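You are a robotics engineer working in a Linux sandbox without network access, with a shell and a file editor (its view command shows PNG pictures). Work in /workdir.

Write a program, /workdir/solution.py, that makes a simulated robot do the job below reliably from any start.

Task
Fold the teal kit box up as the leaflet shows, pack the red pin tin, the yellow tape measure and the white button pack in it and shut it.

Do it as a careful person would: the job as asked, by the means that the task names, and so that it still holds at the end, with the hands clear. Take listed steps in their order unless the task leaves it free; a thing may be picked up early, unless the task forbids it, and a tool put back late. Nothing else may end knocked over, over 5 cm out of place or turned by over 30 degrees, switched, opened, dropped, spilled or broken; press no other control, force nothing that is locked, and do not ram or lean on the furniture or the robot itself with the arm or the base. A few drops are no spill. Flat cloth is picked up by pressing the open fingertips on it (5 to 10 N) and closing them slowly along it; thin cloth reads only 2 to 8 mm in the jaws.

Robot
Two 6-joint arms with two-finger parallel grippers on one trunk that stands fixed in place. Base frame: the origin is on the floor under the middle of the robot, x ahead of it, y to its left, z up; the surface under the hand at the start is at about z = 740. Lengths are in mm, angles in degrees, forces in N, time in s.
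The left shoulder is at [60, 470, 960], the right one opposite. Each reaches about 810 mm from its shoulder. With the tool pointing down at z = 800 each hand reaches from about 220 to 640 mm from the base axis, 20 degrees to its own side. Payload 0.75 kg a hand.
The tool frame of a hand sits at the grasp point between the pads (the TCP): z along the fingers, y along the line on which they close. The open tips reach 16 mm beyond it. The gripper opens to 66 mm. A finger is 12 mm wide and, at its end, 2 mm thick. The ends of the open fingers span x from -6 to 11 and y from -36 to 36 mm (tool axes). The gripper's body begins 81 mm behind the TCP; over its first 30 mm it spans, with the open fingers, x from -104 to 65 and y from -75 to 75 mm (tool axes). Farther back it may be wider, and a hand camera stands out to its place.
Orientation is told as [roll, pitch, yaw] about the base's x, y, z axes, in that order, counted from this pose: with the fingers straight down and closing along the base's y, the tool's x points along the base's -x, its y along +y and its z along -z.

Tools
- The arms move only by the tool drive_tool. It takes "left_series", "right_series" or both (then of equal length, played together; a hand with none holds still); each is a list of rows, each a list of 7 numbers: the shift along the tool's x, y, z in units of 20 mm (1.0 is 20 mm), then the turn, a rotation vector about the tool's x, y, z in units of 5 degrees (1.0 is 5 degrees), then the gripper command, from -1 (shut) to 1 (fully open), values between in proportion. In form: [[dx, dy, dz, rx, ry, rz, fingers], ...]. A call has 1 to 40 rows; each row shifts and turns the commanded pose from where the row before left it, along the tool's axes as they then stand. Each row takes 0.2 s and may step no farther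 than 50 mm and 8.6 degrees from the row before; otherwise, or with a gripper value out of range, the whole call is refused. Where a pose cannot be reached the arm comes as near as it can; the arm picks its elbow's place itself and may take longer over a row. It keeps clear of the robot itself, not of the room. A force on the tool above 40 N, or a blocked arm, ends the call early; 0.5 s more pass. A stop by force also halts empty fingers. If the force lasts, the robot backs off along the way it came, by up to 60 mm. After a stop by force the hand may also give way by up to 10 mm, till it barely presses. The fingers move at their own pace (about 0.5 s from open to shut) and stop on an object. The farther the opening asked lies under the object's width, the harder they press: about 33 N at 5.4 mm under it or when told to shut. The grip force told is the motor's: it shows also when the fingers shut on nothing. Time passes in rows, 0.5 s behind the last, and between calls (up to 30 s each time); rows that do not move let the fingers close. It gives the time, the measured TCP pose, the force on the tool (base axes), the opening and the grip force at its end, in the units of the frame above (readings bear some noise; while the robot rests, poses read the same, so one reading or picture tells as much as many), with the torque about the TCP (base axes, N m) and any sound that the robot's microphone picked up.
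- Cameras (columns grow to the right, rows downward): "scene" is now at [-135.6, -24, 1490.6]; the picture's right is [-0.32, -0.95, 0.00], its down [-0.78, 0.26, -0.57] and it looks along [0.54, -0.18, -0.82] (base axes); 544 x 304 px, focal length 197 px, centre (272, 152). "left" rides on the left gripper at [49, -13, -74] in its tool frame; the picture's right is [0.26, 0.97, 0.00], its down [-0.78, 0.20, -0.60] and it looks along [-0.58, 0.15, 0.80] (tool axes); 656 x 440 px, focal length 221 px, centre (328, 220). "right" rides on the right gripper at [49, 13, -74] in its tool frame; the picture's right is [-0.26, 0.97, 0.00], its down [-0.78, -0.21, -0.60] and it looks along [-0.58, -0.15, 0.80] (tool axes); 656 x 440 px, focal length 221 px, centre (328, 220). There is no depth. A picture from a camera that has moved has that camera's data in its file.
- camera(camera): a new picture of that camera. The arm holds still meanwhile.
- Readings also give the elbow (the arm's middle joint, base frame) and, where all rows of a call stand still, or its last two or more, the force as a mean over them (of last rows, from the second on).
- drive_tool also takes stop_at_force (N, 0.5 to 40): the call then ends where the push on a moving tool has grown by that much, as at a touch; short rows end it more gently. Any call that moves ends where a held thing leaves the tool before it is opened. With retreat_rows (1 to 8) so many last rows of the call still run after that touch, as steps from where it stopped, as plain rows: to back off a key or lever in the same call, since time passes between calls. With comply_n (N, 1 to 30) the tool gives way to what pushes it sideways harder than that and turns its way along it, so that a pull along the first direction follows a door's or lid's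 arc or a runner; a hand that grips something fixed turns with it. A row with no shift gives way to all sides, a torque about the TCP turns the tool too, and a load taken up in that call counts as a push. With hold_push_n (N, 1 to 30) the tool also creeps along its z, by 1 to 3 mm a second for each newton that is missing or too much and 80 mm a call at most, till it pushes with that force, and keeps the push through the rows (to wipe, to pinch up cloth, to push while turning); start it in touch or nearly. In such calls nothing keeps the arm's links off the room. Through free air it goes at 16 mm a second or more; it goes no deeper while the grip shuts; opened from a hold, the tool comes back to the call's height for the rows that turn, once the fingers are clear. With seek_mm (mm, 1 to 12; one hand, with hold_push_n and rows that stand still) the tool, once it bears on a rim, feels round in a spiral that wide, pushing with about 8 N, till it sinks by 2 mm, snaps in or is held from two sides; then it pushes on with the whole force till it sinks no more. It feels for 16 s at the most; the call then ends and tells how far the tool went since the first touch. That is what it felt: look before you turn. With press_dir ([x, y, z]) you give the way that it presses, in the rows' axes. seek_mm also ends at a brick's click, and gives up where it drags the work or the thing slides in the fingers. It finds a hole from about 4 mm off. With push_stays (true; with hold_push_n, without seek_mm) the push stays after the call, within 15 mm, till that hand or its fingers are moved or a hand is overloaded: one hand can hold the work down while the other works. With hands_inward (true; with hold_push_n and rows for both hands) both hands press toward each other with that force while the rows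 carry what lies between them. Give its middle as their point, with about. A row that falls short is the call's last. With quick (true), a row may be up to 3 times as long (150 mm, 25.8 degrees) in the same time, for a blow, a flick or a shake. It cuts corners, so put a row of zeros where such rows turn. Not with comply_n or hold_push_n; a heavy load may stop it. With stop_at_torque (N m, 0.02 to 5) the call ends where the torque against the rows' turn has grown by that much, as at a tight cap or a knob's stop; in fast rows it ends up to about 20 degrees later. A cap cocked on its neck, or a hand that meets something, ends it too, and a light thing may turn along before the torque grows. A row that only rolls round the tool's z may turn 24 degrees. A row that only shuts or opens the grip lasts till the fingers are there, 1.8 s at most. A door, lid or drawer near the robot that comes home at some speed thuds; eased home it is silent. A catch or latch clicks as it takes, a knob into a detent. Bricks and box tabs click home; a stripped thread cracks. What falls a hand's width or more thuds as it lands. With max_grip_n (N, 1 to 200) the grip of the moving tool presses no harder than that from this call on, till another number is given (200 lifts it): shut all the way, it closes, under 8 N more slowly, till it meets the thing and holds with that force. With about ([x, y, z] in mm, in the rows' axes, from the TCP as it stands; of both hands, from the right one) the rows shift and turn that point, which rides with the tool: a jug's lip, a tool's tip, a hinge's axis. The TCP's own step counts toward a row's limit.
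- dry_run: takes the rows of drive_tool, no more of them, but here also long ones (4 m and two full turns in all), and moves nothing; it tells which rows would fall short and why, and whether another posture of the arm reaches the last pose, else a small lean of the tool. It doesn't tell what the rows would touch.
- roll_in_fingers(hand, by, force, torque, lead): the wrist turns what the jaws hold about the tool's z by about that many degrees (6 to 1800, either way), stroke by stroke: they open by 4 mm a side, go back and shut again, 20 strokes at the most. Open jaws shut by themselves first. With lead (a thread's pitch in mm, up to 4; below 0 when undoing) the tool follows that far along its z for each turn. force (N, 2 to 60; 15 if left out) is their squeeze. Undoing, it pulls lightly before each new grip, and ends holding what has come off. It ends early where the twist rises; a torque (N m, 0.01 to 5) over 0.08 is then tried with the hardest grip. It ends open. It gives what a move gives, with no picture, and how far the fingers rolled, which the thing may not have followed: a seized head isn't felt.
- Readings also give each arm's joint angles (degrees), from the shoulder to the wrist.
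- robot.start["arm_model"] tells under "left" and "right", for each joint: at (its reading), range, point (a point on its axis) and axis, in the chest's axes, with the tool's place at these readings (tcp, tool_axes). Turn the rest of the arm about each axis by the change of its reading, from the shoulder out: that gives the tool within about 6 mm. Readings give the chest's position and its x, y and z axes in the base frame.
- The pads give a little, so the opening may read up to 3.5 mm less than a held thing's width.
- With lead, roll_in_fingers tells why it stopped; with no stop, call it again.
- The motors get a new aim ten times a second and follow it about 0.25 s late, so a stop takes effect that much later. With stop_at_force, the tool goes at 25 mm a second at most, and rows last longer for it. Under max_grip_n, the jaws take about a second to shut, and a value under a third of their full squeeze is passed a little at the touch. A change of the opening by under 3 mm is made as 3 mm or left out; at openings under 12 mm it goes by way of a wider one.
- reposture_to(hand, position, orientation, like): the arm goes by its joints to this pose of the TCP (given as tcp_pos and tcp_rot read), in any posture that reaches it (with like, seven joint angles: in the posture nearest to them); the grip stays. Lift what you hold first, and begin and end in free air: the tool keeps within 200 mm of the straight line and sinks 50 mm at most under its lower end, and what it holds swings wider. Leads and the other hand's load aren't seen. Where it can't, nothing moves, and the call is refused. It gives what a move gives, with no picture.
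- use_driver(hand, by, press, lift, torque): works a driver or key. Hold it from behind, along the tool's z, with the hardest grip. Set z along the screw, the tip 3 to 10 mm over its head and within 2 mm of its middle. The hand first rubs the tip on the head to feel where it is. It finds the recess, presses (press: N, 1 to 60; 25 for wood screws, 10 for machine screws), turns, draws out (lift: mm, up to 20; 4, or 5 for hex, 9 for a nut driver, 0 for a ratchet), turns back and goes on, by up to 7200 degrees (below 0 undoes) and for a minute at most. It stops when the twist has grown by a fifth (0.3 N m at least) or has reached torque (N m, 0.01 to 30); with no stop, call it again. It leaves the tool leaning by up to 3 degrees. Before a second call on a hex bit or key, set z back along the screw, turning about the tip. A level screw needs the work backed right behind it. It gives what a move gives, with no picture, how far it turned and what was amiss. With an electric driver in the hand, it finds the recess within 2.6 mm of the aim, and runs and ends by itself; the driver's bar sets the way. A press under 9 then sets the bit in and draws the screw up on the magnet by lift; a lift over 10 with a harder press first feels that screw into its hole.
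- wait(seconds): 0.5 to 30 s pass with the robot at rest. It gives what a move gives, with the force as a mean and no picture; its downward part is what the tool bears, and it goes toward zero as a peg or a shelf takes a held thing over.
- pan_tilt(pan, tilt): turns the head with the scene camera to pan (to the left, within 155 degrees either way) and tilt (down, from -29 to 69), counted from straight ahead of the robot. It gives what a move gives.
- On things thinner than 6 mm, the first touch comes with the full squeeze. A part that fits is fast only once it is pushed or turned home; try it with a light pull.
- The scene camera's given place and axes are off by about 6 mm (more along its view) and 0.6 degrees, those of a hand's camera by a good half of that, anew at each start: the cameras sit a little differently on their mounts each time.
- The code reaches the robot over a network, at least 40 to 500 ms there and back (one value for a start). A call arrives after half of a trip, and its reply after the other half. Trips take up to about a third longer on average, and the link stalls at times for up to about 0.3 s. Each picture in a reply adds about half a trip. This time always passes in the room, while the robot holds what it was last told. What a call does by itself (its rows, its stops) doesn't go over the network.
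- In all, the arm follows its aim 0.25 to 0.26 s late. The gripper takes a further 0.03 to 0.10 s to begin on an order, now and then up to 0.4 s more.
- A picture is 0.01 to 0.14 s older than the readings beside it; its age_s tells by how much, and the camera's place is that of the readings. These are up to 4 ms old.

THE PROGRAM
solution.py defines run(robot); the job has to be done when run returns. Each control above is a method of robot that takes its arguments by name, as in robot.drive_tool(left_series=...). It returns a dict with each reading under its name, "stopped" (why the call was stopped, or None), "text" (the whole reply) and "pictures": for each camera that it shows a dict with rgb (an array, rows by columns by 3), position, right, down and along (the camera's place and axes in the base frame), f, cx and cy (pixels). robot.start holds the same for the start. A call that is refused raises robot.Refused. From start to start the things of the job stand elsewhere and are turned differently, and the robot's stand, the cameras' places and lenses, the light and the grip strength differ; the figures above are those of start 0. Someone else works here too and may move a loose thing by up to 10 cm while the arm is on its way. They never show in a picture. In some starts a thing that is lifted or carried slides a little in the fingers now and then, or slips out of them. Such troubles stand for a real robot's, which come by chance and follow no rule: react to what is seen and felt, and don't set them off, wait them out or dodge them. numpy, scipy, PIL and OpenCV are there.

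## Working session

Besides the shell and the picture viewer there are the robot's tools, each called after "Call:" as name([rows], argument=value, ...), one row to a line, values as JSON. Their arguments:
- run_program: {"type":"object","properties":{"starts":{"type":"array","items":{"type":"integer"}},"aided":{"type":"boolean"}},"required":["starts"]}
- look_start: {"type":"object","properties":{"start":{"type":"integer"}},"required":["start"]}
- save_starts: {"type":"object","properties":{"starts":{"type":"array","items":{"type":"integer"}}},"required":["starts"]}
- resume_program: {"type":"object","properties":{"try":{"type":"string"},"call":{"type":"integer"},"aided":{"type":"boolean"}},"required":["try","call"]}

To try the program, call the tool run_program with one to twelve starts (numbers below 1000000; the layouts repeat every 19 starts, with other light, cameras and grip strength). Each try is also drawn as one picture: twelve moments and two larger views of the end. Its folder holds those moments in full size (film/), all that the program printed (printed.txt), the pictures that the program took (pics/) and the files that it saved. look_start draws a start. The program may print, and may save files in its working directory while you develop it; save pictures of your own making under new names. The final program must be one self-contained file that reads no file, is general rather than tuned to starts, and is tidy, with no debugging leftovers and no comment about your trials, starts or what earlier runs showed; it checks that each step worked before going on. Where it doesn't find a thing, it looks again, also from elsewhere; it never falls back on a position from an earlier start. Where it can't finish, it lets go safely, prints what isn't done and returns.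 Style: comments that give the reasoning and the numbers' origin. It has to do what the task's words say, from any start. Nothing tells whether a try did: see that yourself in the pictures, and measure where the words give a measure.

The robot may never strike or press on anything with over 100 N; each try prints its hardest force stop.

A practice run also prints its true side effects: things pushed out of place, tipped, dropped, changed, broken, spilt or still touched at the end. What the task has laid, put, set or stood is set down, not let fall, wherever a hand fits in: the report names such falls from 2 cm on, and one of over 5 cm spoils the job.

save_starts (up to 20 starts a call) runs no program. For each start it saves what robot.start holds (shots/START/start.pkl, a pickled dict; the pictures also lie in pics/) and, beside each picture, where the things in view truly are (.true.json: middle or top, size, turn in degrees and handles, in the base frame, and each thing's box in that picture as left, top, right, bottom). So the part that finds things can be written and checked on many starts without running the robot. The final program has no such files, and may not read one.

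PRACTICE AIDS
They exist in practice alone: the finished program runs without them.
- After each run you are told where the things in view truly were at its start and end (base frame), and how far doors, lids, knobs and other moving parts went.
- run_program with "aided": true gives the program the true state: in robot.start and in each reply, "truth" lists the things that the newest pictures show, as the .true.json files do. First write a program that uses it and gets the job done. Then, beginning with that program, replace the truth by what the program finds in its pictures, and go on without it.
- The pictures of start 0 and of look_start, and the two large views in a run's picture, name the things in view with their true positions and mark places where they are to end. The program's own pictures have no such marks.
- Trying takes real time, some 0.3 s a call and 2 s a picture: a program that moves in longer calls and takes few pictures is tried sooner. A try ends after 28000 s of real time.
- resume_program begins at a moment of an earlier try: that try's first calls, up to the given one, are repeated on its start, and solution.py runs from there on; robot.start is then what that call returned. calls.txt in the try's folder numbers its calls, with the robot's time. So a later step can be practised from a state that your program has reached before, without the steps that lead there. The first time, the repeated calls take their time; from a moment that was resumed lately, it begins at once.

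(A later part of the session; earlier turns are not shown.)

```bash
cd /workdir/dev; ls; wc -l src/*.py *.py
```

```text
a_core.py
all.sh
b_vision.py
ba.py
build.sh
c_motion.py
cal.py
devtools.py
e1.py
env.py
fing.py
hinges.py
kin.py
lg
lib0.py
lib1.py
mont.py
off.py
old
r.py
rect.py
rob0.py
spy.py
src
st.py
stiff.py
stub.py
test1.py
trk.py
trk2.py
trueposes.npy
truth.py
util.py
variant.py
x33.py
x34.py
   241 src/a_core.py
   277 src/b_vision.py
   215 src/c_motion.py
   186 src/d_room.py
   166 src/e_place.py
   205 src/f_stroke.py
   256 src/g_tray.py
   146 src/h_lid.py
    68 src/i_pack.py
    56 src/j_job.py
   220 a_core.py
   277 b_vision.py
    70 ba.py
   186 c_motion.py
    26 cal.py
    52 devtools.py
    31 e1.py
    13 env.py
    45 fing.py
    22 hinges.py
    41 kin.py
    17 lib0.py
    23 lib1.py
    20 mont.py
     5 off.py
    14 r.py
    17 rect.py
    46 rob0.py
    78 spy.py
    24 st.py
    27 stiff.py
    53 stub.py
    11 test1.py
    13 trk.py
     9 trk2.py
    38 truth.py
    15 util.py
     1 variant.py
    58 x33.py
    81 x34.py
  3349 total
```

```bash
cd /workdir/dev; cat src/a_core.py; cat src/c_motion.py
```

```text
import re

import cv2
import numpy as np
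from scipy.ndimage import map_coordinates
from scipy.optimize import least_squares
from scipy.spatial.transform import Rotation

X, Y, Z = np.eye(3)
HANDS = ('left', 'right')
TABLE = 740.0


class Failed(Exception):
    """A step did not work, even when tried again."""


def vec(*values):
    return np.array(values, float)


def unit(v):
    return np.asarray(v, float) / np.linalg.norm(v)


def rot(axis, degrees):
    """The matrix of a turn about a unit axis; for an array of angles, a stack of them."""
    x, y, z = axis
    angle = np.radians(degrees)[..., None, None]
    cross = np.array([[0, -z, y], [z, 0, -x], [-y, x, 0]])
    return np.eye(3) + np.sin(angle) * cross + (1 - np.cos(angle)) * (cross @ cross)


def sin(degrees):
    return np.sin(np.radians(degrees))


def cos(degrees):
    return np.cos(np.radians(degrees))


def angle_of(y, x):
    return np.degrees(np.arctan2(y, x))


def length(v):
    return np.linalg.norm(v, axis=-1)


def turn_by(rotvec):
    return Rotation.from_rotvec(np.radians(rotvec)).as_matrix()


def turn_of(R):
    return np.degrees(Rotation.from_matrix(R).as_rotvec())


def wrap(degrees):
    return (degrees + 180.0) % 360.0 - 180.0


# ---------------------------------------------------------------------------------------------
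# The arms. Link lengths and joint ranges are those of robot.start["arm_model"].
# ---------------------------------------------------------------------------------------------
UPPER_ARM = vec(59.55, 0, 300)
FOREARM = 300.0
WRIST_TO_TCP = 199.8
# The elbow is kept 9 degrees short of the stretched arm, which it makes at 11, and the wrist 8 degrees
# short of straight, where its two rolls would whirl round.
JOINT_RANGE = np.array([[-175, 175], [-104, 70], [20, 178], [-175, 175], [8, 126], [-175, 175]], float)
FLANGE = np.array([[0, 0, 1], [0, 1, 0], [-1, 0, 0]], float)
FINGERS_DOWN = np.diag([-1.0, 1.0, -1.0])
# The middle of the fingers' ends in the tool frame. All poses of the plan are poses of this point.
TIP = vec(4.3, 0, 16.3)
SIDE = {'left': 1, 'right': -1}


def shoulder(hand):
    return vec(60, 470 * SIDE[hand], 960)


def chain(hand, q):
    """The TCP's place and axes, and a point and the axis of each joint, at the joint angles q."""
    s, p = SIDE[hand], shoulder(hand)
    R = rot(Z, -s * q[..., 0]) @ rot(Y, q[..., 1])
    joints = [(p, -s * Z), (p, R[..., 1])]
    p, R = p + R @ UPPER_ARM, R @ rot(Y, q[..., 2] - 90)
    joints.append((p, R[..., 1]))
    p, R = p + FOREARM * R[..., 0], R @ rot(X, -s * q[..., 3])
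    joints += [(p, -s * R[..., 0]), (p, R[..., 1])]
    R = R @ rot(Y, q[..., 4]) @ rot(X, -s * q[..., 5])
    joints.append((p, -s * R[..., 0]))
    return p + WRIST_TO_TCP * R[..., 0], R @ FLANGE, joints


def joint_angles(hand, p, R):
    """The joint angles, elbow up and wrist bent forward, that put the TCP at a pose. For a pose that
    is too far the arm comes out stretched, which lies beyond the elbow's range."""
    s = SIDE[hand]
    w = p - WRIST_TO_TCP * R[..., 2] - shoulder(hand)
    a, b = length(UPPER_ARM), FOREARM
    d = np.clip(length(w), 20, a + b - 1e-6)
    heading, rise = angle_of(w[..., 1], w[..., 0]), angle_of(w[..., 2], length(w[..., :2]))
    upper = rise + np.degrees(np.arccos((a * a + d * d - b * b) / (2 * a * d)))
    fore = rise - np.degrees(np.arccos((b * b + d * d - a * a) / (2 * b * d)))
    lift = 90 - upper - angle_of(UPPER_ARM[0], UPPER_ARM[2])
    M = rot(Y, fore) @ rot(Z, -heading) @ R @ FLANGE.T
    roll, spin = angle_of(M[..., 1, 0], -M[..., 2, 0]), angle_of(M[..., 0, 1], M[..., 0, 2])
    bend = angle_of(length(M[..., 0, 1:]), M[..., 0, 0])
    return np.stack([-s * heading, lift, 90 - fore - lift, -s * roll, bend, -s * spin], axis=-1)


def read_pose(reply, hand):
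    R = Rotation.from_euler('xyz', reply[hand + '_tcp_rot'], degrees=True).as_matrix() @ FINGERS_DOWN
    return np.array(reply[hand + '_tcp_pos'], float), R


class Calibration:
    """What lies between an arm's readings and its true pose: the zeros of its six joints (degrees),
    a shift of its foot (mm), and the shift and turn of the camera on its mount."""
    SPREAD = np.r_[[2.5] * 6, [5.0] * 3, [3.0] * 3, [0.3] * 3]

    def __init__(self, hand, values=None):
        self.hand = hand
        self.values = np.zeros(15) if values is None else values

    def tip(self, q):
        p, R, _ = chain(self.hand, q + self.values[:6])
        return p + self.values[6:9] + R @ TIP, R

    def joints(self, p, R):
        return joint_angles(self.hand, p - R @ TIP - self.values[6:9], R) - self.values[:6]

    def mount(self):
        """The camera's place and its axes (right, down, along) in the tool frame, as the task gives them."""
        s = SIDE[self.hand]
        along = unit(vec(-0.575, 0.1525 * s, 0.8038))
        right = unit(np.cross(along, Z) * -1)
        axes = np.column_stack([-right, np.cross(along, -right), along])
        return vec(49, -13 * s, -73.8) + self.values[9:12], turn_by(self.values[12:]) @ axes

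    def camera(self, q):
        p, R = self.tip(q)
        place, axes = self.mount()
        return p + R @ (place - TIP), R @ axes


# ---------------------------------------------------------------------------------------------
# The box. Its frame has u across the blank, v from the front wall toward the lid, and its origin
# on the table under the middle of the floor. The outlines are measured on the flat blank (mm).
# ---------------------------------------------------------------------------------------------
CARD = 2.9
HALF_WIDTH, HALF_DEPTH, WALL = 89.0, 76.6, 51.0
EAR_CREASE, EAR_END = 73.3, 132.5
TOP_CREASE, INNER_CREASE, INNER_END = -127.7, -134.4, -182.7
LID_CREASE, TUCK_CREASE, TUCK_END = 127.6, 271.3, 315.4
WING_CREASE, WING_END = 84.5, 127.7


class Panel:
    """A stiff piece of the blank. It turns about a crease that runs through a point, and lies on
    the outward side of it; a positive angle lifts it off the table."""

    def __init__(self, name, parent, crease, outward, outline):
        self.name, self.parent = name, parent
        self.crease, self.outward = vec(*crease, CARD / 2), vec(*outward, 0)
        self.axis = np.cross(self.outward, Z)
        outline = np.array(outline, float)
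        area = np.sum(outline[:, 0] * np.roll(outline[:, 1], -1) - outline[:, 1] * np.roll(outline[:, 0], -1))
        self.outline = outline if area > 0 else outline[::-1]


def make_panels():
    def both(half):
        return half + [(-u, v) for u, v in half[::-1]]

    panels = [
        Panel('floor', None, (0, 0), (0, 0), both([(89.8, -HALF_DEPTH), (89.8, HALF_DEPTH)])),
        Panel('front', 'floor', (0, -HALF_DEPTH), (0, -1), both([(89.8, TOP_CREASE), (89.8, -HALF_DEPTH)])),
        Panel('top', 'front', (0, TOP_CREASE), (0, -1), both([(89.8, INNER_CREASE), (89.8, TOP_CREASE)])),
        Panel('inner', 'top', (0, INNER_CREASE), (0, -1), both([(83.2, INNER_END), (86.1, INNER_CREASE)])),
        Panel('back', 'floor', (0, HALF_DEPTH), (0, 1), both([(89.8, HALF_DEPTH), (89.8, LID_CREASE)])),
        Panel('lid', 'back', (0, LID_CREASE), (0, 1), both([(85, LID_CREASE), (85, TUCK_CREASE)])),
        Panel('tuck', 'lid', (0, TUCK_CREASE), (0, 1), both([(80.3, TUCK_CREASE), (68.2, TUCK_END)]))]
    for name, s in (('far', 1), ('near', -1)):
        panels.append(Panel(name, 'floor', (s * HALF_WIDTH, 0), (s, 0), [
            (s * u, v) for u, v in [(HALF_WIDTH, -74), (140, -74), (140, 74), (HALF_WIDTH, 74)]]))
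        for end, t in (('front', -1), ('back', 1)):
            panels.append(Panel(f'{name} {end} ear', name, (0, t * EAR_CREASE), (0, t), [
                (s * u, t * v) for u, v in [(91.7, EAR_CREASE), (138.1, EAR_CREASE), (138.1, 112.7),
                                            (128.1, EAR_END), (91.7, EAR_END)]]))
        panels.append(Panel(f'{name} wing', 'lid', (s * WING_CREASE, 0), (s, 0), [
            (s * u, v) for u, v in [(WING_CREASE, 135.2), (96.8, 138.9), (108.8, 150), (118.1, 164.4),
                                    (WING_END, 181.5), (WING_END, 248.8), (WING_CREASE, 265.9)]]))
    return {panel.name: panel for panel in panels}


PANELS = make_panels()


class Box:
    """Where the box lies (x, y, yaw) and how far each crease is folded (degrees), by name."""

    def __init__(self, state):
        self.state = {**{name: 0.0 for name in PANELS if name != 'floor'}, **state}
        self.R = rot(Z, self.state['yaw'])
        self.origin = vec(self.state['x'], self.state['y'], TABLE)
        self._frames = {'floor': (self.origin, self.R)}

    def __getitem__(self, name):
        return self.state[name]

    def but(self, changes=(), **more):
        return Box({**self.state, **dict(changes), **more})

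    @property
    def placing(self):
        return vec(self['x'], self['y'], self['yaw'])

    def placed(self, placing):
        return self.but(zip(('x', 'y', 'yaw'), placing))

    def frame(self, name):
        """The shift and turn that take a point of the flat blank to its place on this panel."""
        if name not in self._frames:
            panel = PANELS[name]
            p, R = self.frame(panel.parent)
            turned = R @ rot(panel.axis, self.state[name])
            self._frames[name] = (p + (R - turned) @ panel.crease, turned)
        return self._frames[name]

    def at(self, u, v, height=0.0, panel='floor'):
        p, R = self.frame(panel)
        return p + R @ vec(u, v, height)

    def inward(self, panel):
        """The direction in which a push on a panel's outer face folds it."""
        return self.frame(panel)[1][:, 2]

    def local(self, point):
        return (point - self.origin) @ self.R


# ---------------------------------------------------------------------------------------------
# Moving. Plans are made for the true fingertips; the calibration turns them into joint angles,
# and the command leads those by each joint's sag and friction.
# ---------------------------------------------------------------------------------------------
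FULL_OPENING = 66.0
# Motor torque for each degree that a joint is held off its command (N m).
JOINT_STIFFNESS = vec(1.2, 3.9, 3.3, 0.3, 1.8, 0.3)


class Pose:
    """Where the fingertips are to be: their middle, the tool's axes, their opening (mm), and the
    force (N) and moment (N mm) with which they are to bear on what they touch there."""

    def __init__(self, p, R, opening, push=(0, 0, 0), twist=(0, 0, 0)):
        self.p, self.R, self.opening = np.array(p, float), R, opening
        self.push, self.twist = np.array(push, float), np.array(twist, float)

    def but(self, **changes):
        return Pose(**{**vars(self), **changes})

    def shifted(self, by):
        return self.but(p=self.p + by)

    def free(self, above=0.0):
        return self.but(p=self.p + above * Z, push=0 * Z, twist=0 * Z)

    def placed(self, placing):
        """From the frame of a box to that of the room; for an array of placings, a stack of poses."""
        R = rot(Z, placing[..., 2])
        return Pose(R @ self.p + placing * [1, 1, 0], R @ self.R, self.opening, R @ self.push, R @ self.twist)

    def finger(self, direction):
        """The tip of the finger that lies toward a direction."""
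        return self.p + self.R[:, 1] * np.sign(self.R[:, 1] @ direction) * self.opening / 2

    def steps_to(self, other, step):
        """How many rows lead to another pose, at step mm a row (a degree counts as 4 mm)."""
        turn = length(turn_of(other.R @ self.R.T))
        return int(np.ceil(max(length(other.p - self.p), 4 * turn, abs(other.opening - self.opening) / 2,
                               length(other.push - self.push), 1e-6) / step))

    def toward(self, other, share):
        between = {key: value + (vars(other)[key] - value) * share for key, value in vars(self).items()}
        return Pose(**{**between, 'R': turn_by(turn_of(other.R @ self.R.T) * share) @ self.R})


def aim(heading, elevation, spin=0.0):
    """Tool axes for fingers that point toward a heading and so many degrees below the level. With no
    spin they close level and the hand camera is underneath; with 90 they close in an upright plane."""
    return rot(Z, heading) @ rot(Y, elevation - 90) @ rot(Z, spin) @ FINGERS_DOWN


def inside_range(q):
    """By how many degrees the joint that is nearest to an end of its range stays short of it."""
    return np.minimum(q - JOINT_RANGE[:, 0], JOINT_RANGE[:, 1] - q).min(-1)


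class Arm:
    def __init__(self, hand, reply):
        self.hand, self.cal = hand, Calibration(hand)
        # For each joint: its steady lag and its lag by friction (degrees), and how sure these are.
        self.lag = np.column_stack([np.zeros(6), [0.3, 0.65, 0.55, 0.1, 0.15, 0.4]])
        self.doubt = np.tile(np.diag([0.5, 0.2]) ** 2, (6, 1, 1))
        self.read(reply)
        self.restart(reply)

    def read(self, reply):
        self.q = joint_angles(self.hand, *read_pose(reply, self.hand))
        self.opening = reply[self.hand + '_opening']
        self.force = np.array(reply[self.hand + '_contact_force'])

    def restart(self, reply):
        """At the start and after a stop, the robot takes the measured pose as its command."""
        self.command = read_pose(reply, self.hand)
        self.goal, self.sense, self.ahead = self.pose, np.zeros(6), np.zeros(3)
        self.doubt[:, 0, 0] += 0.3 ** 2

    @property
    def pose(self):
        return Pose(*self.cal.tip(self.q), self.opening)

    def joints(self, pose):
        return self.cal.joints(pose.p, pose.R)

    def reaches(self, pose):
        return inside_range(self.joints(pose)) > 1

    def swing(self, start, end):
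        """Poses from one to another, on the way that turns each joint evenly."""
        first, last = self.joints(start), self.joints(end)
        count = max(start.steps_to(end, 30), int(np.abs(last - first).max() / 7) + 1)
        return [Pose(*self.cal.tip(first + (last - first) * t), start.opening + (end.opening - start.opening) * t)
                for t in np.linspace(0, 1, count + 1)]

    def give(self, q, pose):
        """How far the joints yield to the load on the fingertips."""
        p, R, joints = chain(self.hand, q)
        moments = [np.sum(axis * (np.cross(p + R @ TIP - point, pose.push) + pose.twist), -1) for point, axis in joints]
        return np.stack(moments, -1) / 1000 / JOINT_STIFFNESS

    def rows(self, path, quick=False):
        """The rows of drive_tool for a list of poses. Keeps track of the command that they leave."""
        rows, last = [], self.q
        for pose in path:
            q = self.joints(pose)
            if inside_range(q) < -8.5:
                raise Failed(f'the {self.hand} arm does not reach {np.round(pose.p)}')
            self.sense = np.clip(self.sense + (q - last) / 0.08, -1, 1)
            p, R, _ = chain(self.hand, q + self.lag[:, 0] + self.lag[:, 1] * self.sense + self.give(q, pose))
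            shift, turn = (p - self.command[0]) @ self.command[1], turn_of(self.command[1].T @ R)
            # A row may be 50 mm and 8.6 degrees long, a quick one thrice that; the next row makes up for the rest.
            share = min(1, (3 if quick else 1) / max(length(shift) / 49, length(turn) / 8.4, 0.1))
            self.command = (self.command[0] + self.command[1] @ shift * share, self.command[1] @ turn_by(turn * share))
            grip = np.clip(2 * pose.opening / FULL_OPENING - 1, -1, 1)
            rows.append([float(v) for v in (*(shift * share / 20), *(turn * share / 5), grip)])
            self.doubt[:, 0, 0] += 0.04 ** 2 * length(shift) / 10
            self.goal, last = pose, q
        return rows

    def learn(self, before):
        """After a move through free air, a Kalman filter takes the miss of each joint into its lags."""
        behind = joint_angles(self.hand, *self.command) - self.q
        # With the wrist nearly straight, its two rolls cannot be told apart.
        for j in range(6) if self.q[4] > 20 else (0, 1, 2):
            seen = vec(1, self.sense[j])
            surprise = behind[j] - seen @ self.lag[j]
            slid = (self.q[j] - before[j]) * self.sense[j] > 0.05
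            if abs(self.sense[j]) == 1 and (slid or surprise * self.sense[j] > 0):
                gain = self.doubt[j] @ seen / (seen @ self.doubt[j] @ seen + 0.1 ** 2)
                self.lag[j] += gain * surprise
                self.lag[j, 1] = np.clip(self.lag[j, 1], 0, 1.3)
                self.doubt[j] += np.diag([0.04, 0.015]) ** 2 - np.outer(gain, seen @ self.doubt[j])


class Body:
    """The robot: both arms and the cameras."""

    def __init__(self, robot):
        self.robot, self.reply = robot, robot.start
        self.arms = {hand: Arm(hand, robot.start) for hand in HANDS}
        self.scene_error = np.zeros(6)
        self.heard, self.looked = '', False

    def play(self, paths, free=False, **options):
        """Runs a list of poses, one for each row, on one or both hands. Tells whether it ran to its end."""
        count, first = max(map(len, paths.values())), 0
        paths = {hand: path + path[-1:] * (count - len(path)) for hand, path in paths.items()}
        while first < count:
            before = {hand: self.arms[hand].q for hand in paths}
            series = {hand + '_series': self.arms[hand].rows(path[first:first + 40], 'quick' in options)
                      for hand, path in paths.items()}
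            self.reply = self.robot.drive_tool(**series, **options)
            text = self.reply['text']
            self.heard, self.looked = self.heard + text, False
            for arm in self.arms.values():
                arm.read(self.reply)
            if self.reply['stopped'] or 'approached as far as' in text:
                for hand in paths:
                    self.arms[hand].restart(self.reply)
                # A flap that slides off a finger counts as a lost load; that is no reason to stop.
                lost = re.search(r'stopped in row (\d+).*left the tool', text)
                if not lost or free:
                    return False
                first += max(int(lost.group(1)) - 2, 1)
                continue
            for hand in paths if free else ():
                self.arms[hand].learn(before[hand])
            first += 40
        return True

    def path(self, hand, poses, step):
        path, last = [], self.arms[hand].goal
        for pose in poses:
            count = last.steps_to(pose, step)
            path += [last.toward(pose, (i + 1) / count) for i in range(count)]
            last = pose
        return path

    def move(self, hand, *poses, step=4.0, **options):
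        """Takes a hand through poses at step mm a row, where it may touch things."""
        return self.play({hand: self.path(hand, poses, step)}, **options)

    def follow(self, hand, poses, every=1, limit=(14, 10), step=6.0, **options):
        """Takes a hand through poses under load. The arm is soft, so after every few poses its command is
        set further ahead by a share of what it lacks, up to a limit (mm; sideways, and up or down)."""
        arm = self.arms[hand]
        for first in range(0, len(poses), every):
            some = poses[first:first + every]
            if not self.move(hand, *[pose.shifted(arm.ahead) for pose in some], step=step, **options):
                return False
            ahead = arm.ahead + 0.65 * (some[-1].p - arm.pose.p)
            arm.ahead = vec(*ahead[:2] * min(1, limit[0] / max(length(ahead[:2]), 1e-6)), np.clip(ahead[2], -limit[1], limit[1]))
        return True

    def fly(self, hand, *poses, step=20.0, within=None):
        """Takes a hand through poses in free air, and then closes in on the last to within so many mm."""
        arm, path = self.arms[hand], self.path(hand, poses, step)
        arm.ahead = np.zeros(3)
        done = self.play({hand: path + path[-1:]}, free=True)
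        for _ in range(4):
            if not done or within is None or length(arm.pose.p - poses[-1].p) < within:
                break
            done = self.play({hand: [poses[-1]] * 2}, free=True)
        return done

    def look(self, name):
        picture, self.looked = self.robot.camera(camera=name)['pictures'][name], True
        if name not in HANDS:
            return View(name, picture)
        return View(name, picture, self.arms[name].q, self.arms[name].opening)

    def camera(self, view):
        return self.arms[view.name].cal.camera(view.q) if view.name in HANDS else moved(view.given, self.scene_error)
```

```bash
cd /workdir/dev; cat src/g_tray.py
```

```text
# ---------------------------------------------------------------------------------------------
# The ears and the front wall: one hand holds the floor down while the other folds.
# ---------------------------------------------------------------------------------------------
EARS = ('far back ear', 'near back ear', 'far front ear', 'near front ear')
# An ear that was bent so far rests at about 77 degrees, and the wall pushes it the rest of the way.
EAR_BEND = {'front': 155.0, 'back': 143.0}
# The slope of the hand that goes under the front flap; at a lesser one its rail would meet the things on the board.
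WEDGE, FLATTEST = 48.0, 33.0
# The top of the front wall is bent so far beforehand; a little further, the flap would meet the hand that holds the wall.
TOP_BEND = 118.0


def holding(box, hand, v, elevation, push, spin=0):
    """A hand that comes along the blank from its own side and presses on the middle line of the floor."""
    return touching(box.at(0, v, CARD), aim(box['yaw'] - 90 * SIDE[hand], elevation, spin), box.R @ push)


def ear_bend(name):
    return EAR_BEND[name.split()[1]]


def ear_hands(name):
    """The hand that pushes an ear, and the one that holds the floor."""
    return HANDS if 'back' in name else HANDS[::-1]


def ear_poses(box, name, angles, elevation):
    """The open hand straddles an ear's end, and the tip of its outer finger takes the ear round. It pushes
    low down and far out: a push at the rim would fold the side, on which the ear hangs, instead."""
    panel, lever, poses = PANELS[name], 47.0, []
    s, t = np.sign(panel.outline[0])
    for angle in angles:
        bent = box.but({name: angle, panel.parent: np.interp(angle, [30, 90], [box[panel.parent], 87])})
        R = aim(box['yaw'] - 90 * t + s * t * np.interp(angle, [60, 135], [0, 35]), elevation)
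        finger, upper = R[:, 1] * np.sign(R[:, 1] @ box.R[:, 0] * s), R[:, 0] * np.sign(R[2, 0])
        tip = bent.at(s * np.interp(angle, [0, 60, 140], [107, 113, 102]), t * (EAR_CREASE + lever), 0, name) - 4.7 * upper
        opening = np.interp(angle, [15, 90], [40, 16])
        push = bent.inward(name) * crease_moment(name, box[name], angle) / lever - Z * np.interp(angle, [60, 100], [0, 2])
        poses.append(Pose(tip - finger * opening / 2, R, opening, push))
    return poses


def ear_step(name):
    def step(box):
        pusher, holder = ear_hands(name)
        # Planned for upright sides, also while they still lie flat.
        box = box.but({side: max(box[side], 80) for side in ('far', 'near')})
        points = raised(box, [name, PANELS[name].parent])
        for elevation in (55, 63):
            poses = ear_poses(box, name, (min(box[name], 60) - 15, 60, 100, ear_bend(name)), elevation)
            for steep in (50, 62):
                hold = holding(box, holder, 45 * SIDE[holder], steep, -17 * Z)
                yield Way((elevation, hold), {pusher: [poses[0].free(65), *poses], holder: [hold.free(70), hold]},
                          min(clearance(poses, points), clearance([hold], raised(box))) + 6)
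    return step


def front_angle(box):
    return box['front'] + box['top'] + box['inner']


def on_flap(box, elevation, finger, tip, opening, push):
    """The right hand comes along the blank and closes in its direction. The tip of its upper finger (1) or
    of its lower one (-1) is at a point."""
    R = aim(box['yaw'] + 90, elevation, -90)
    half = R[:, 1] * np.sign(R[:, 1] @ box.R[:, 1]) * finger * opening / 2
    return Pose(tip - half, R, opening, push, np.cross(half, push))


def bent_front(box, front, top, inner):
    return box.but(front=front, top=top, inner=inner)


def front_view(box):
    """Where the right hand waits and looks while it works on the front."""
    return Pose(box.at(0, -175, 125), aim(box['yaw'] + 90, 58, -90), FULL_OPENING)


def floor_hold(box):
    """The left hand holding the floor down. It leans toward the front, against the push that the other hand gives."""
    return holding(box, 'left', 40, 48, vec(0, -1.5, -18))


def with_ears(box):
    """The box as it will be once its sides and ears are folded."""
    return box.but({side: max(box[side], 80) for side in ('far', 'near')}).but({ear: max(box[ear], 70) for ear in EARS})


def wall_hold(box):
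    """The left hand reaching through between the ears, and holding the front wall flat on the table."""
    return holding(box, 'left', -102, 55, vec(0, -1.5, -20))


def wedge_pose(box):
    """The lower fingertip of the right hand under the rim of the front flap, as that lies while the front wall is flat."""
    rim = box.but(front=0).at(0, INNER_END, 0, 'inner')
    tip = rim + 12 * box.R[:, 1] + Z * (max(rim[2] - 16, TABLE + 2.5) - rim[2])
    return on_flap(box, WEDGE, -1, tip, 36, 0 * Z)


def raising_pose(box, front, top, force):
    """The lower fingertip pushing on the inner wall. Of the creases that are free, the one farthest away gives."""
    bent = bent_front(box, front, top, box['inner'] + 2 * force)
    return on_flap(box, WEDGE, -1, bent.at(0, INNER_END + 13, 0, 'inner'), 36, force * bent.inward('inner'))


def creasing_pose(box, top, force):
    """The shut right hand pushing the flap over, beside the left hand's fingers."""
    bent = bent_front(box, 0, top, box['inner'] + 2 * force)
    return touching(bent.at(-30, INNER_CREASE - 27, 0, 'inner'), aim(box['yaw'] + 90, 42, -90), force * bent.inward('inner'), Z)


def crease_step(box):
    box = with_ears(box)
    floor, wall, wedge = floor_hold(box), wall_hold(box), wedge_pose(box)
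    right = [front_view(box), wedge.shifted(-26 * Y), raising_pose(box, 0, 66, 3), creasing_pose(box, TOP_BEND, 4)]
    for elevation in (80, 65):
        for side, s in (('far', 1), ('near', -1)):
            pinch = Pose(box.at(s * (HALF_WIDTH + 28), 0, CARD / 2, side), aim(box['yaw'] - 90, elevation), 28)
            way = Way(pinch, {'left': [pinch.free(70), floor, wall], 'right': right},
                      min(clearance([pinch], raised(box, [side])), clearance([floor], raised(box))) + 6)
            way.poses['left'].append(pinch)
            yield way


def rolling_pose(box, front, top, inner, radius, push, opening=None):
    """The upper fingertip on the inner wall, so many mm from its crease, and the lower one on the front wall."""
    bent, V = bent_front(box, front, top, inner), box.R[:, 1]
    tip, wall = bent.at(0, INNER_CREASE - radius, 0, 'inner'), bent.inward('front')
    across = tip - bent.at(0, -HALF_DEPTH - 36, 0, 'front')
    elevation = np.clip(angle_of(across @ V, across[2]), FLATTEST, 90)
    opening = opening or across @ wall / ((sin(elevation) * V + cos(elevation) * Z) @ wall)
    return on_flap(box, elevation, 1, tip, np.clip(opening, 9, FULL_OPENING), box.R @ vec(0, *push))


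def standing_pose(box, front, force):
    """The lower finger under the top of the front wall; the flap passes between the open jaws."""
    bent, slope = box.but(front=front), max(front, FLATTEST + 5)
    corner = bent.at(0, TOP_CREASE, 0, 'front')
    tip = corner + box.R @ vec(0, cos(slope), -sin(slope)) * min(12, (corner[2] - TABLE - 2) / sin(slope))
    return on_flap(box, FLATTEST + 5, -1, tip, FULL_OPENING, force * bent.inward('front'))


def rolling_poses(box):
    """The jaws roll the top and the inner wall over the ears. The front wall has to stand first: an inner wall that
    came down on the ears before would drag them inward and then jam on them."""
    bend, lead = box['top'] + box['inner'], VARIANT['lead']
    rolling = [rolling_pose(box, front, top, inner, radius, (lead + along, -down)) for front, top, inner, radius, along, down in (
        (87, 66, 3, 29, 0, 0.5), (88, 80, 4, 30, 0, 1.5), (89, 92, 7, 30, 0, 3.5), (90, 95, 17, 30, 0, 8), (90, 95, 32, 29, 0, 5),
        (90, 95, 48, 28, 0.5, 4), (90, 95, 66, 27, 0.5, 3), (90, 93, 82, 27, 0.5, 3)) if top + inner > bend + 5]
    standing = [standing_pose(box, front, 2.6) for front in np.linspace(box['front'], 86, 5)]
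    outside = standing[0].free().shifted(-22 * box.R[:, 1])
    return [outside.free(60), outside, standing[0].free(), *standing[1:], *rolling]


def roll_step(box):
    box = with_ears(box)
    hold, poses = floor_hold(box), rolling_poses(box if box['top'] + box['inner'] > 45 else bent_front(box, 15, 65, 0))
    yield Way((), {'left': [hold.free(70), hold], 'right': [front_view(box), poses[1], poses[6], poses[-3], poses[-1]]},
              clearance([hold], raised(box)) + 6)


class Tray(Folder):
    def push_ear(self, name, elevation, hold):
        body, box, (pusher, holder) = self.body, self.box, ear_hands(name)
        poses = ear_poses(box, name, np.linspace(box[name] - 15, ear_bend(name), 25), elevation)
        self.press(holder, hold.placed(box.placing))
        body.fly(pusher, poses[0], step=12, within=2)
        body.follow(pusher, poses[1:], every=4, limit=(12, 10))
        # The way back stays low, so that the finger does not lift the ear and tip the side.
        low = self.arms[pusher].goal.p[2]
        back = [pose.free(low - pose.p[2]) for pose in ear_poses(box, name, np.linspace(ear_bend(name), 50, 6), elevation)]
        body.move(pusher, *back, back[-1].free(30), step=10)
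        body.fly(pusher, back[-1].free(85))
        self.let_go(holder)
        self.box = box.but({name: set_after(ear_bend(name))})
        self.observe(pusher, holder)

    def fold_ear(self, name, later):
        for _ in range(4):
            if self.box[name] > 60:
                return
            self.push_ear(name, *self.get_ready(ear_step(name), later))
        if self.box[name] < 50:
            raise Failed(f'the {name} does not stay folded')

    def get_under_front(self, pinch):
        """The flat flap offers no hold. So the left hand tips the blank up by a side, and the right puts a finger under it."""
        body, box, V = self.body, self.box, self.box.R[:, 1]
        wedge, pinch = wedge_pose(box), pinch.placed(box.placing)
        body.fly('right', wedge.shifted(-34 * V).free(30), wedge.shifted(-26 * V), within=2)
        if box.at(0, INNER_END, 0, 'inner')[2] > TABLE + 16:
            body.fly('right', wedge, step=8, within=2.5)
            return
        shut = pinch.but(opening=0)
        body.fly('left', pinch.free(32), pinch, step=12)
        body.play({'left': [shut] * 6}, max_grip_n=12)
        body.move('left', shut.free(42), step=10)
        body.fly('right', wedge, step=8, within=2.5)
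        body.move('left', shut.free(3), pinch.free(3), pinch.free(4), pinch.free(50), step=8)

    def crease_front(self, pinch):
        """Breaks the front wall's crease, and bends the first crease of its top far over. Of the top's two creases, the one
        that has been bent further stays the softer. It has to be the first: a top that lags leaves the tabs too high."""
        body, box, V = self.body, self.box, self.box.R[:, 1]
        self.get_under_front(pinch)
        if box['front'] < 8:
            self.press('left', floor_hold(box))
            body.follow('right', [raising_pose(box, a, box['top'] + 4, 1.6) for a in np.linspace(6, 42, 6)], every=3, limit=(5, 6), step=8)
            body.move('right', raising_pose(box, 20, box['top'], 0), wedge_pose(box), step=10)
            self.let_go('left', 45)
        wall = wall_hold(box)
        body.fly('left', wall.free(70), wall.free(22), within=2)
        body.move('left', wall.free(), wall, step=4)
        body.follow('right', [raising_pose(box, 0, a, 3) for a in np.linspace(box['top'] + 8, 66, 6)], every=3, limit=(5, 6), step=7)
        back = [raising_pose(box, 0, a, 0) for a in (50, 34)]
        clear = creasing_pose(box, 36, 0).shifted(-32 * V)
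        body.move('right', *back, back[-1].shifted(-30 * V), clear, clear, step=12)
        body.follow('right', [creasing_pose(box, a, 4) for a in np.linspace(50, TOP_BEND, 8)], every=2, limit=(10, 8), step=8)
        body.move('right', *[creasing_pose(box, a, 0) for a in (100, 75, 55)], creasing_pose(box, 55, 0).shifted(-25 * V), step=12)
        self.box = bent_front(box, 15, set_after(TOP_BEND), box['inner'])

    def roll_front(self):
        body, arm, poses = self.body, self.arms['right'], rolling_poses(self.box)
        self.press('left', floor_hold(self.box))
        body.fly('right', *poses[:2], step=14, within=2.5)
        body.heard = ''
        if body.follow('right', poses[2:], limit=(6, 6), step=6, max_grip_n=20):
            body.look('left')
            pinch = poses[-1].but(opening=0)
            for down, squeeze in VARIANT['pinch']:
                if 'click' not in body.heard:
                    body.play({'right': body.path('right', [pinch.but(push=pinch.push * [1, 1, 0] - down * Z).shifted(arm.ahead)], 4)}, max_grip_n=squeeze)
                    body.play({'right': [arm.goal] * 3})
        arm.ahead, here = np.zeros(3), arm.pose.but(opening=arm.goal.opening)
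        body.move('right', here, here, here.but(opening=24), here.but(opening=50), step=6)
        body.move('right', here.but(opening=60).free(55), step=10)
        self.box = bent_front(self.box, 90, 90, 90) if 'click' in body.heard else bent_front(self.box, 46, 60, 40)

    def lock_front(self):
        done = []
        while front_angle(self.box) < 250:
            stage = 'crease' if self.box['top'] + self.box['inner'] < 45 else 'roll'
            if done.count(stage) > VARIANT['tries']:
                raise Failed('the front wall does not lock')
            done.append(stage)
            if stage == 'crease':
                self.crease_front(self.get_ready(crease_step, [roll_step]))
            else:
                self.get_ready(roll_step)
                self.roll_front()
            self.body.fly('right', front_view(self.box))
            self.let_go('left', 70)
            self.observe(*HANDS)
```

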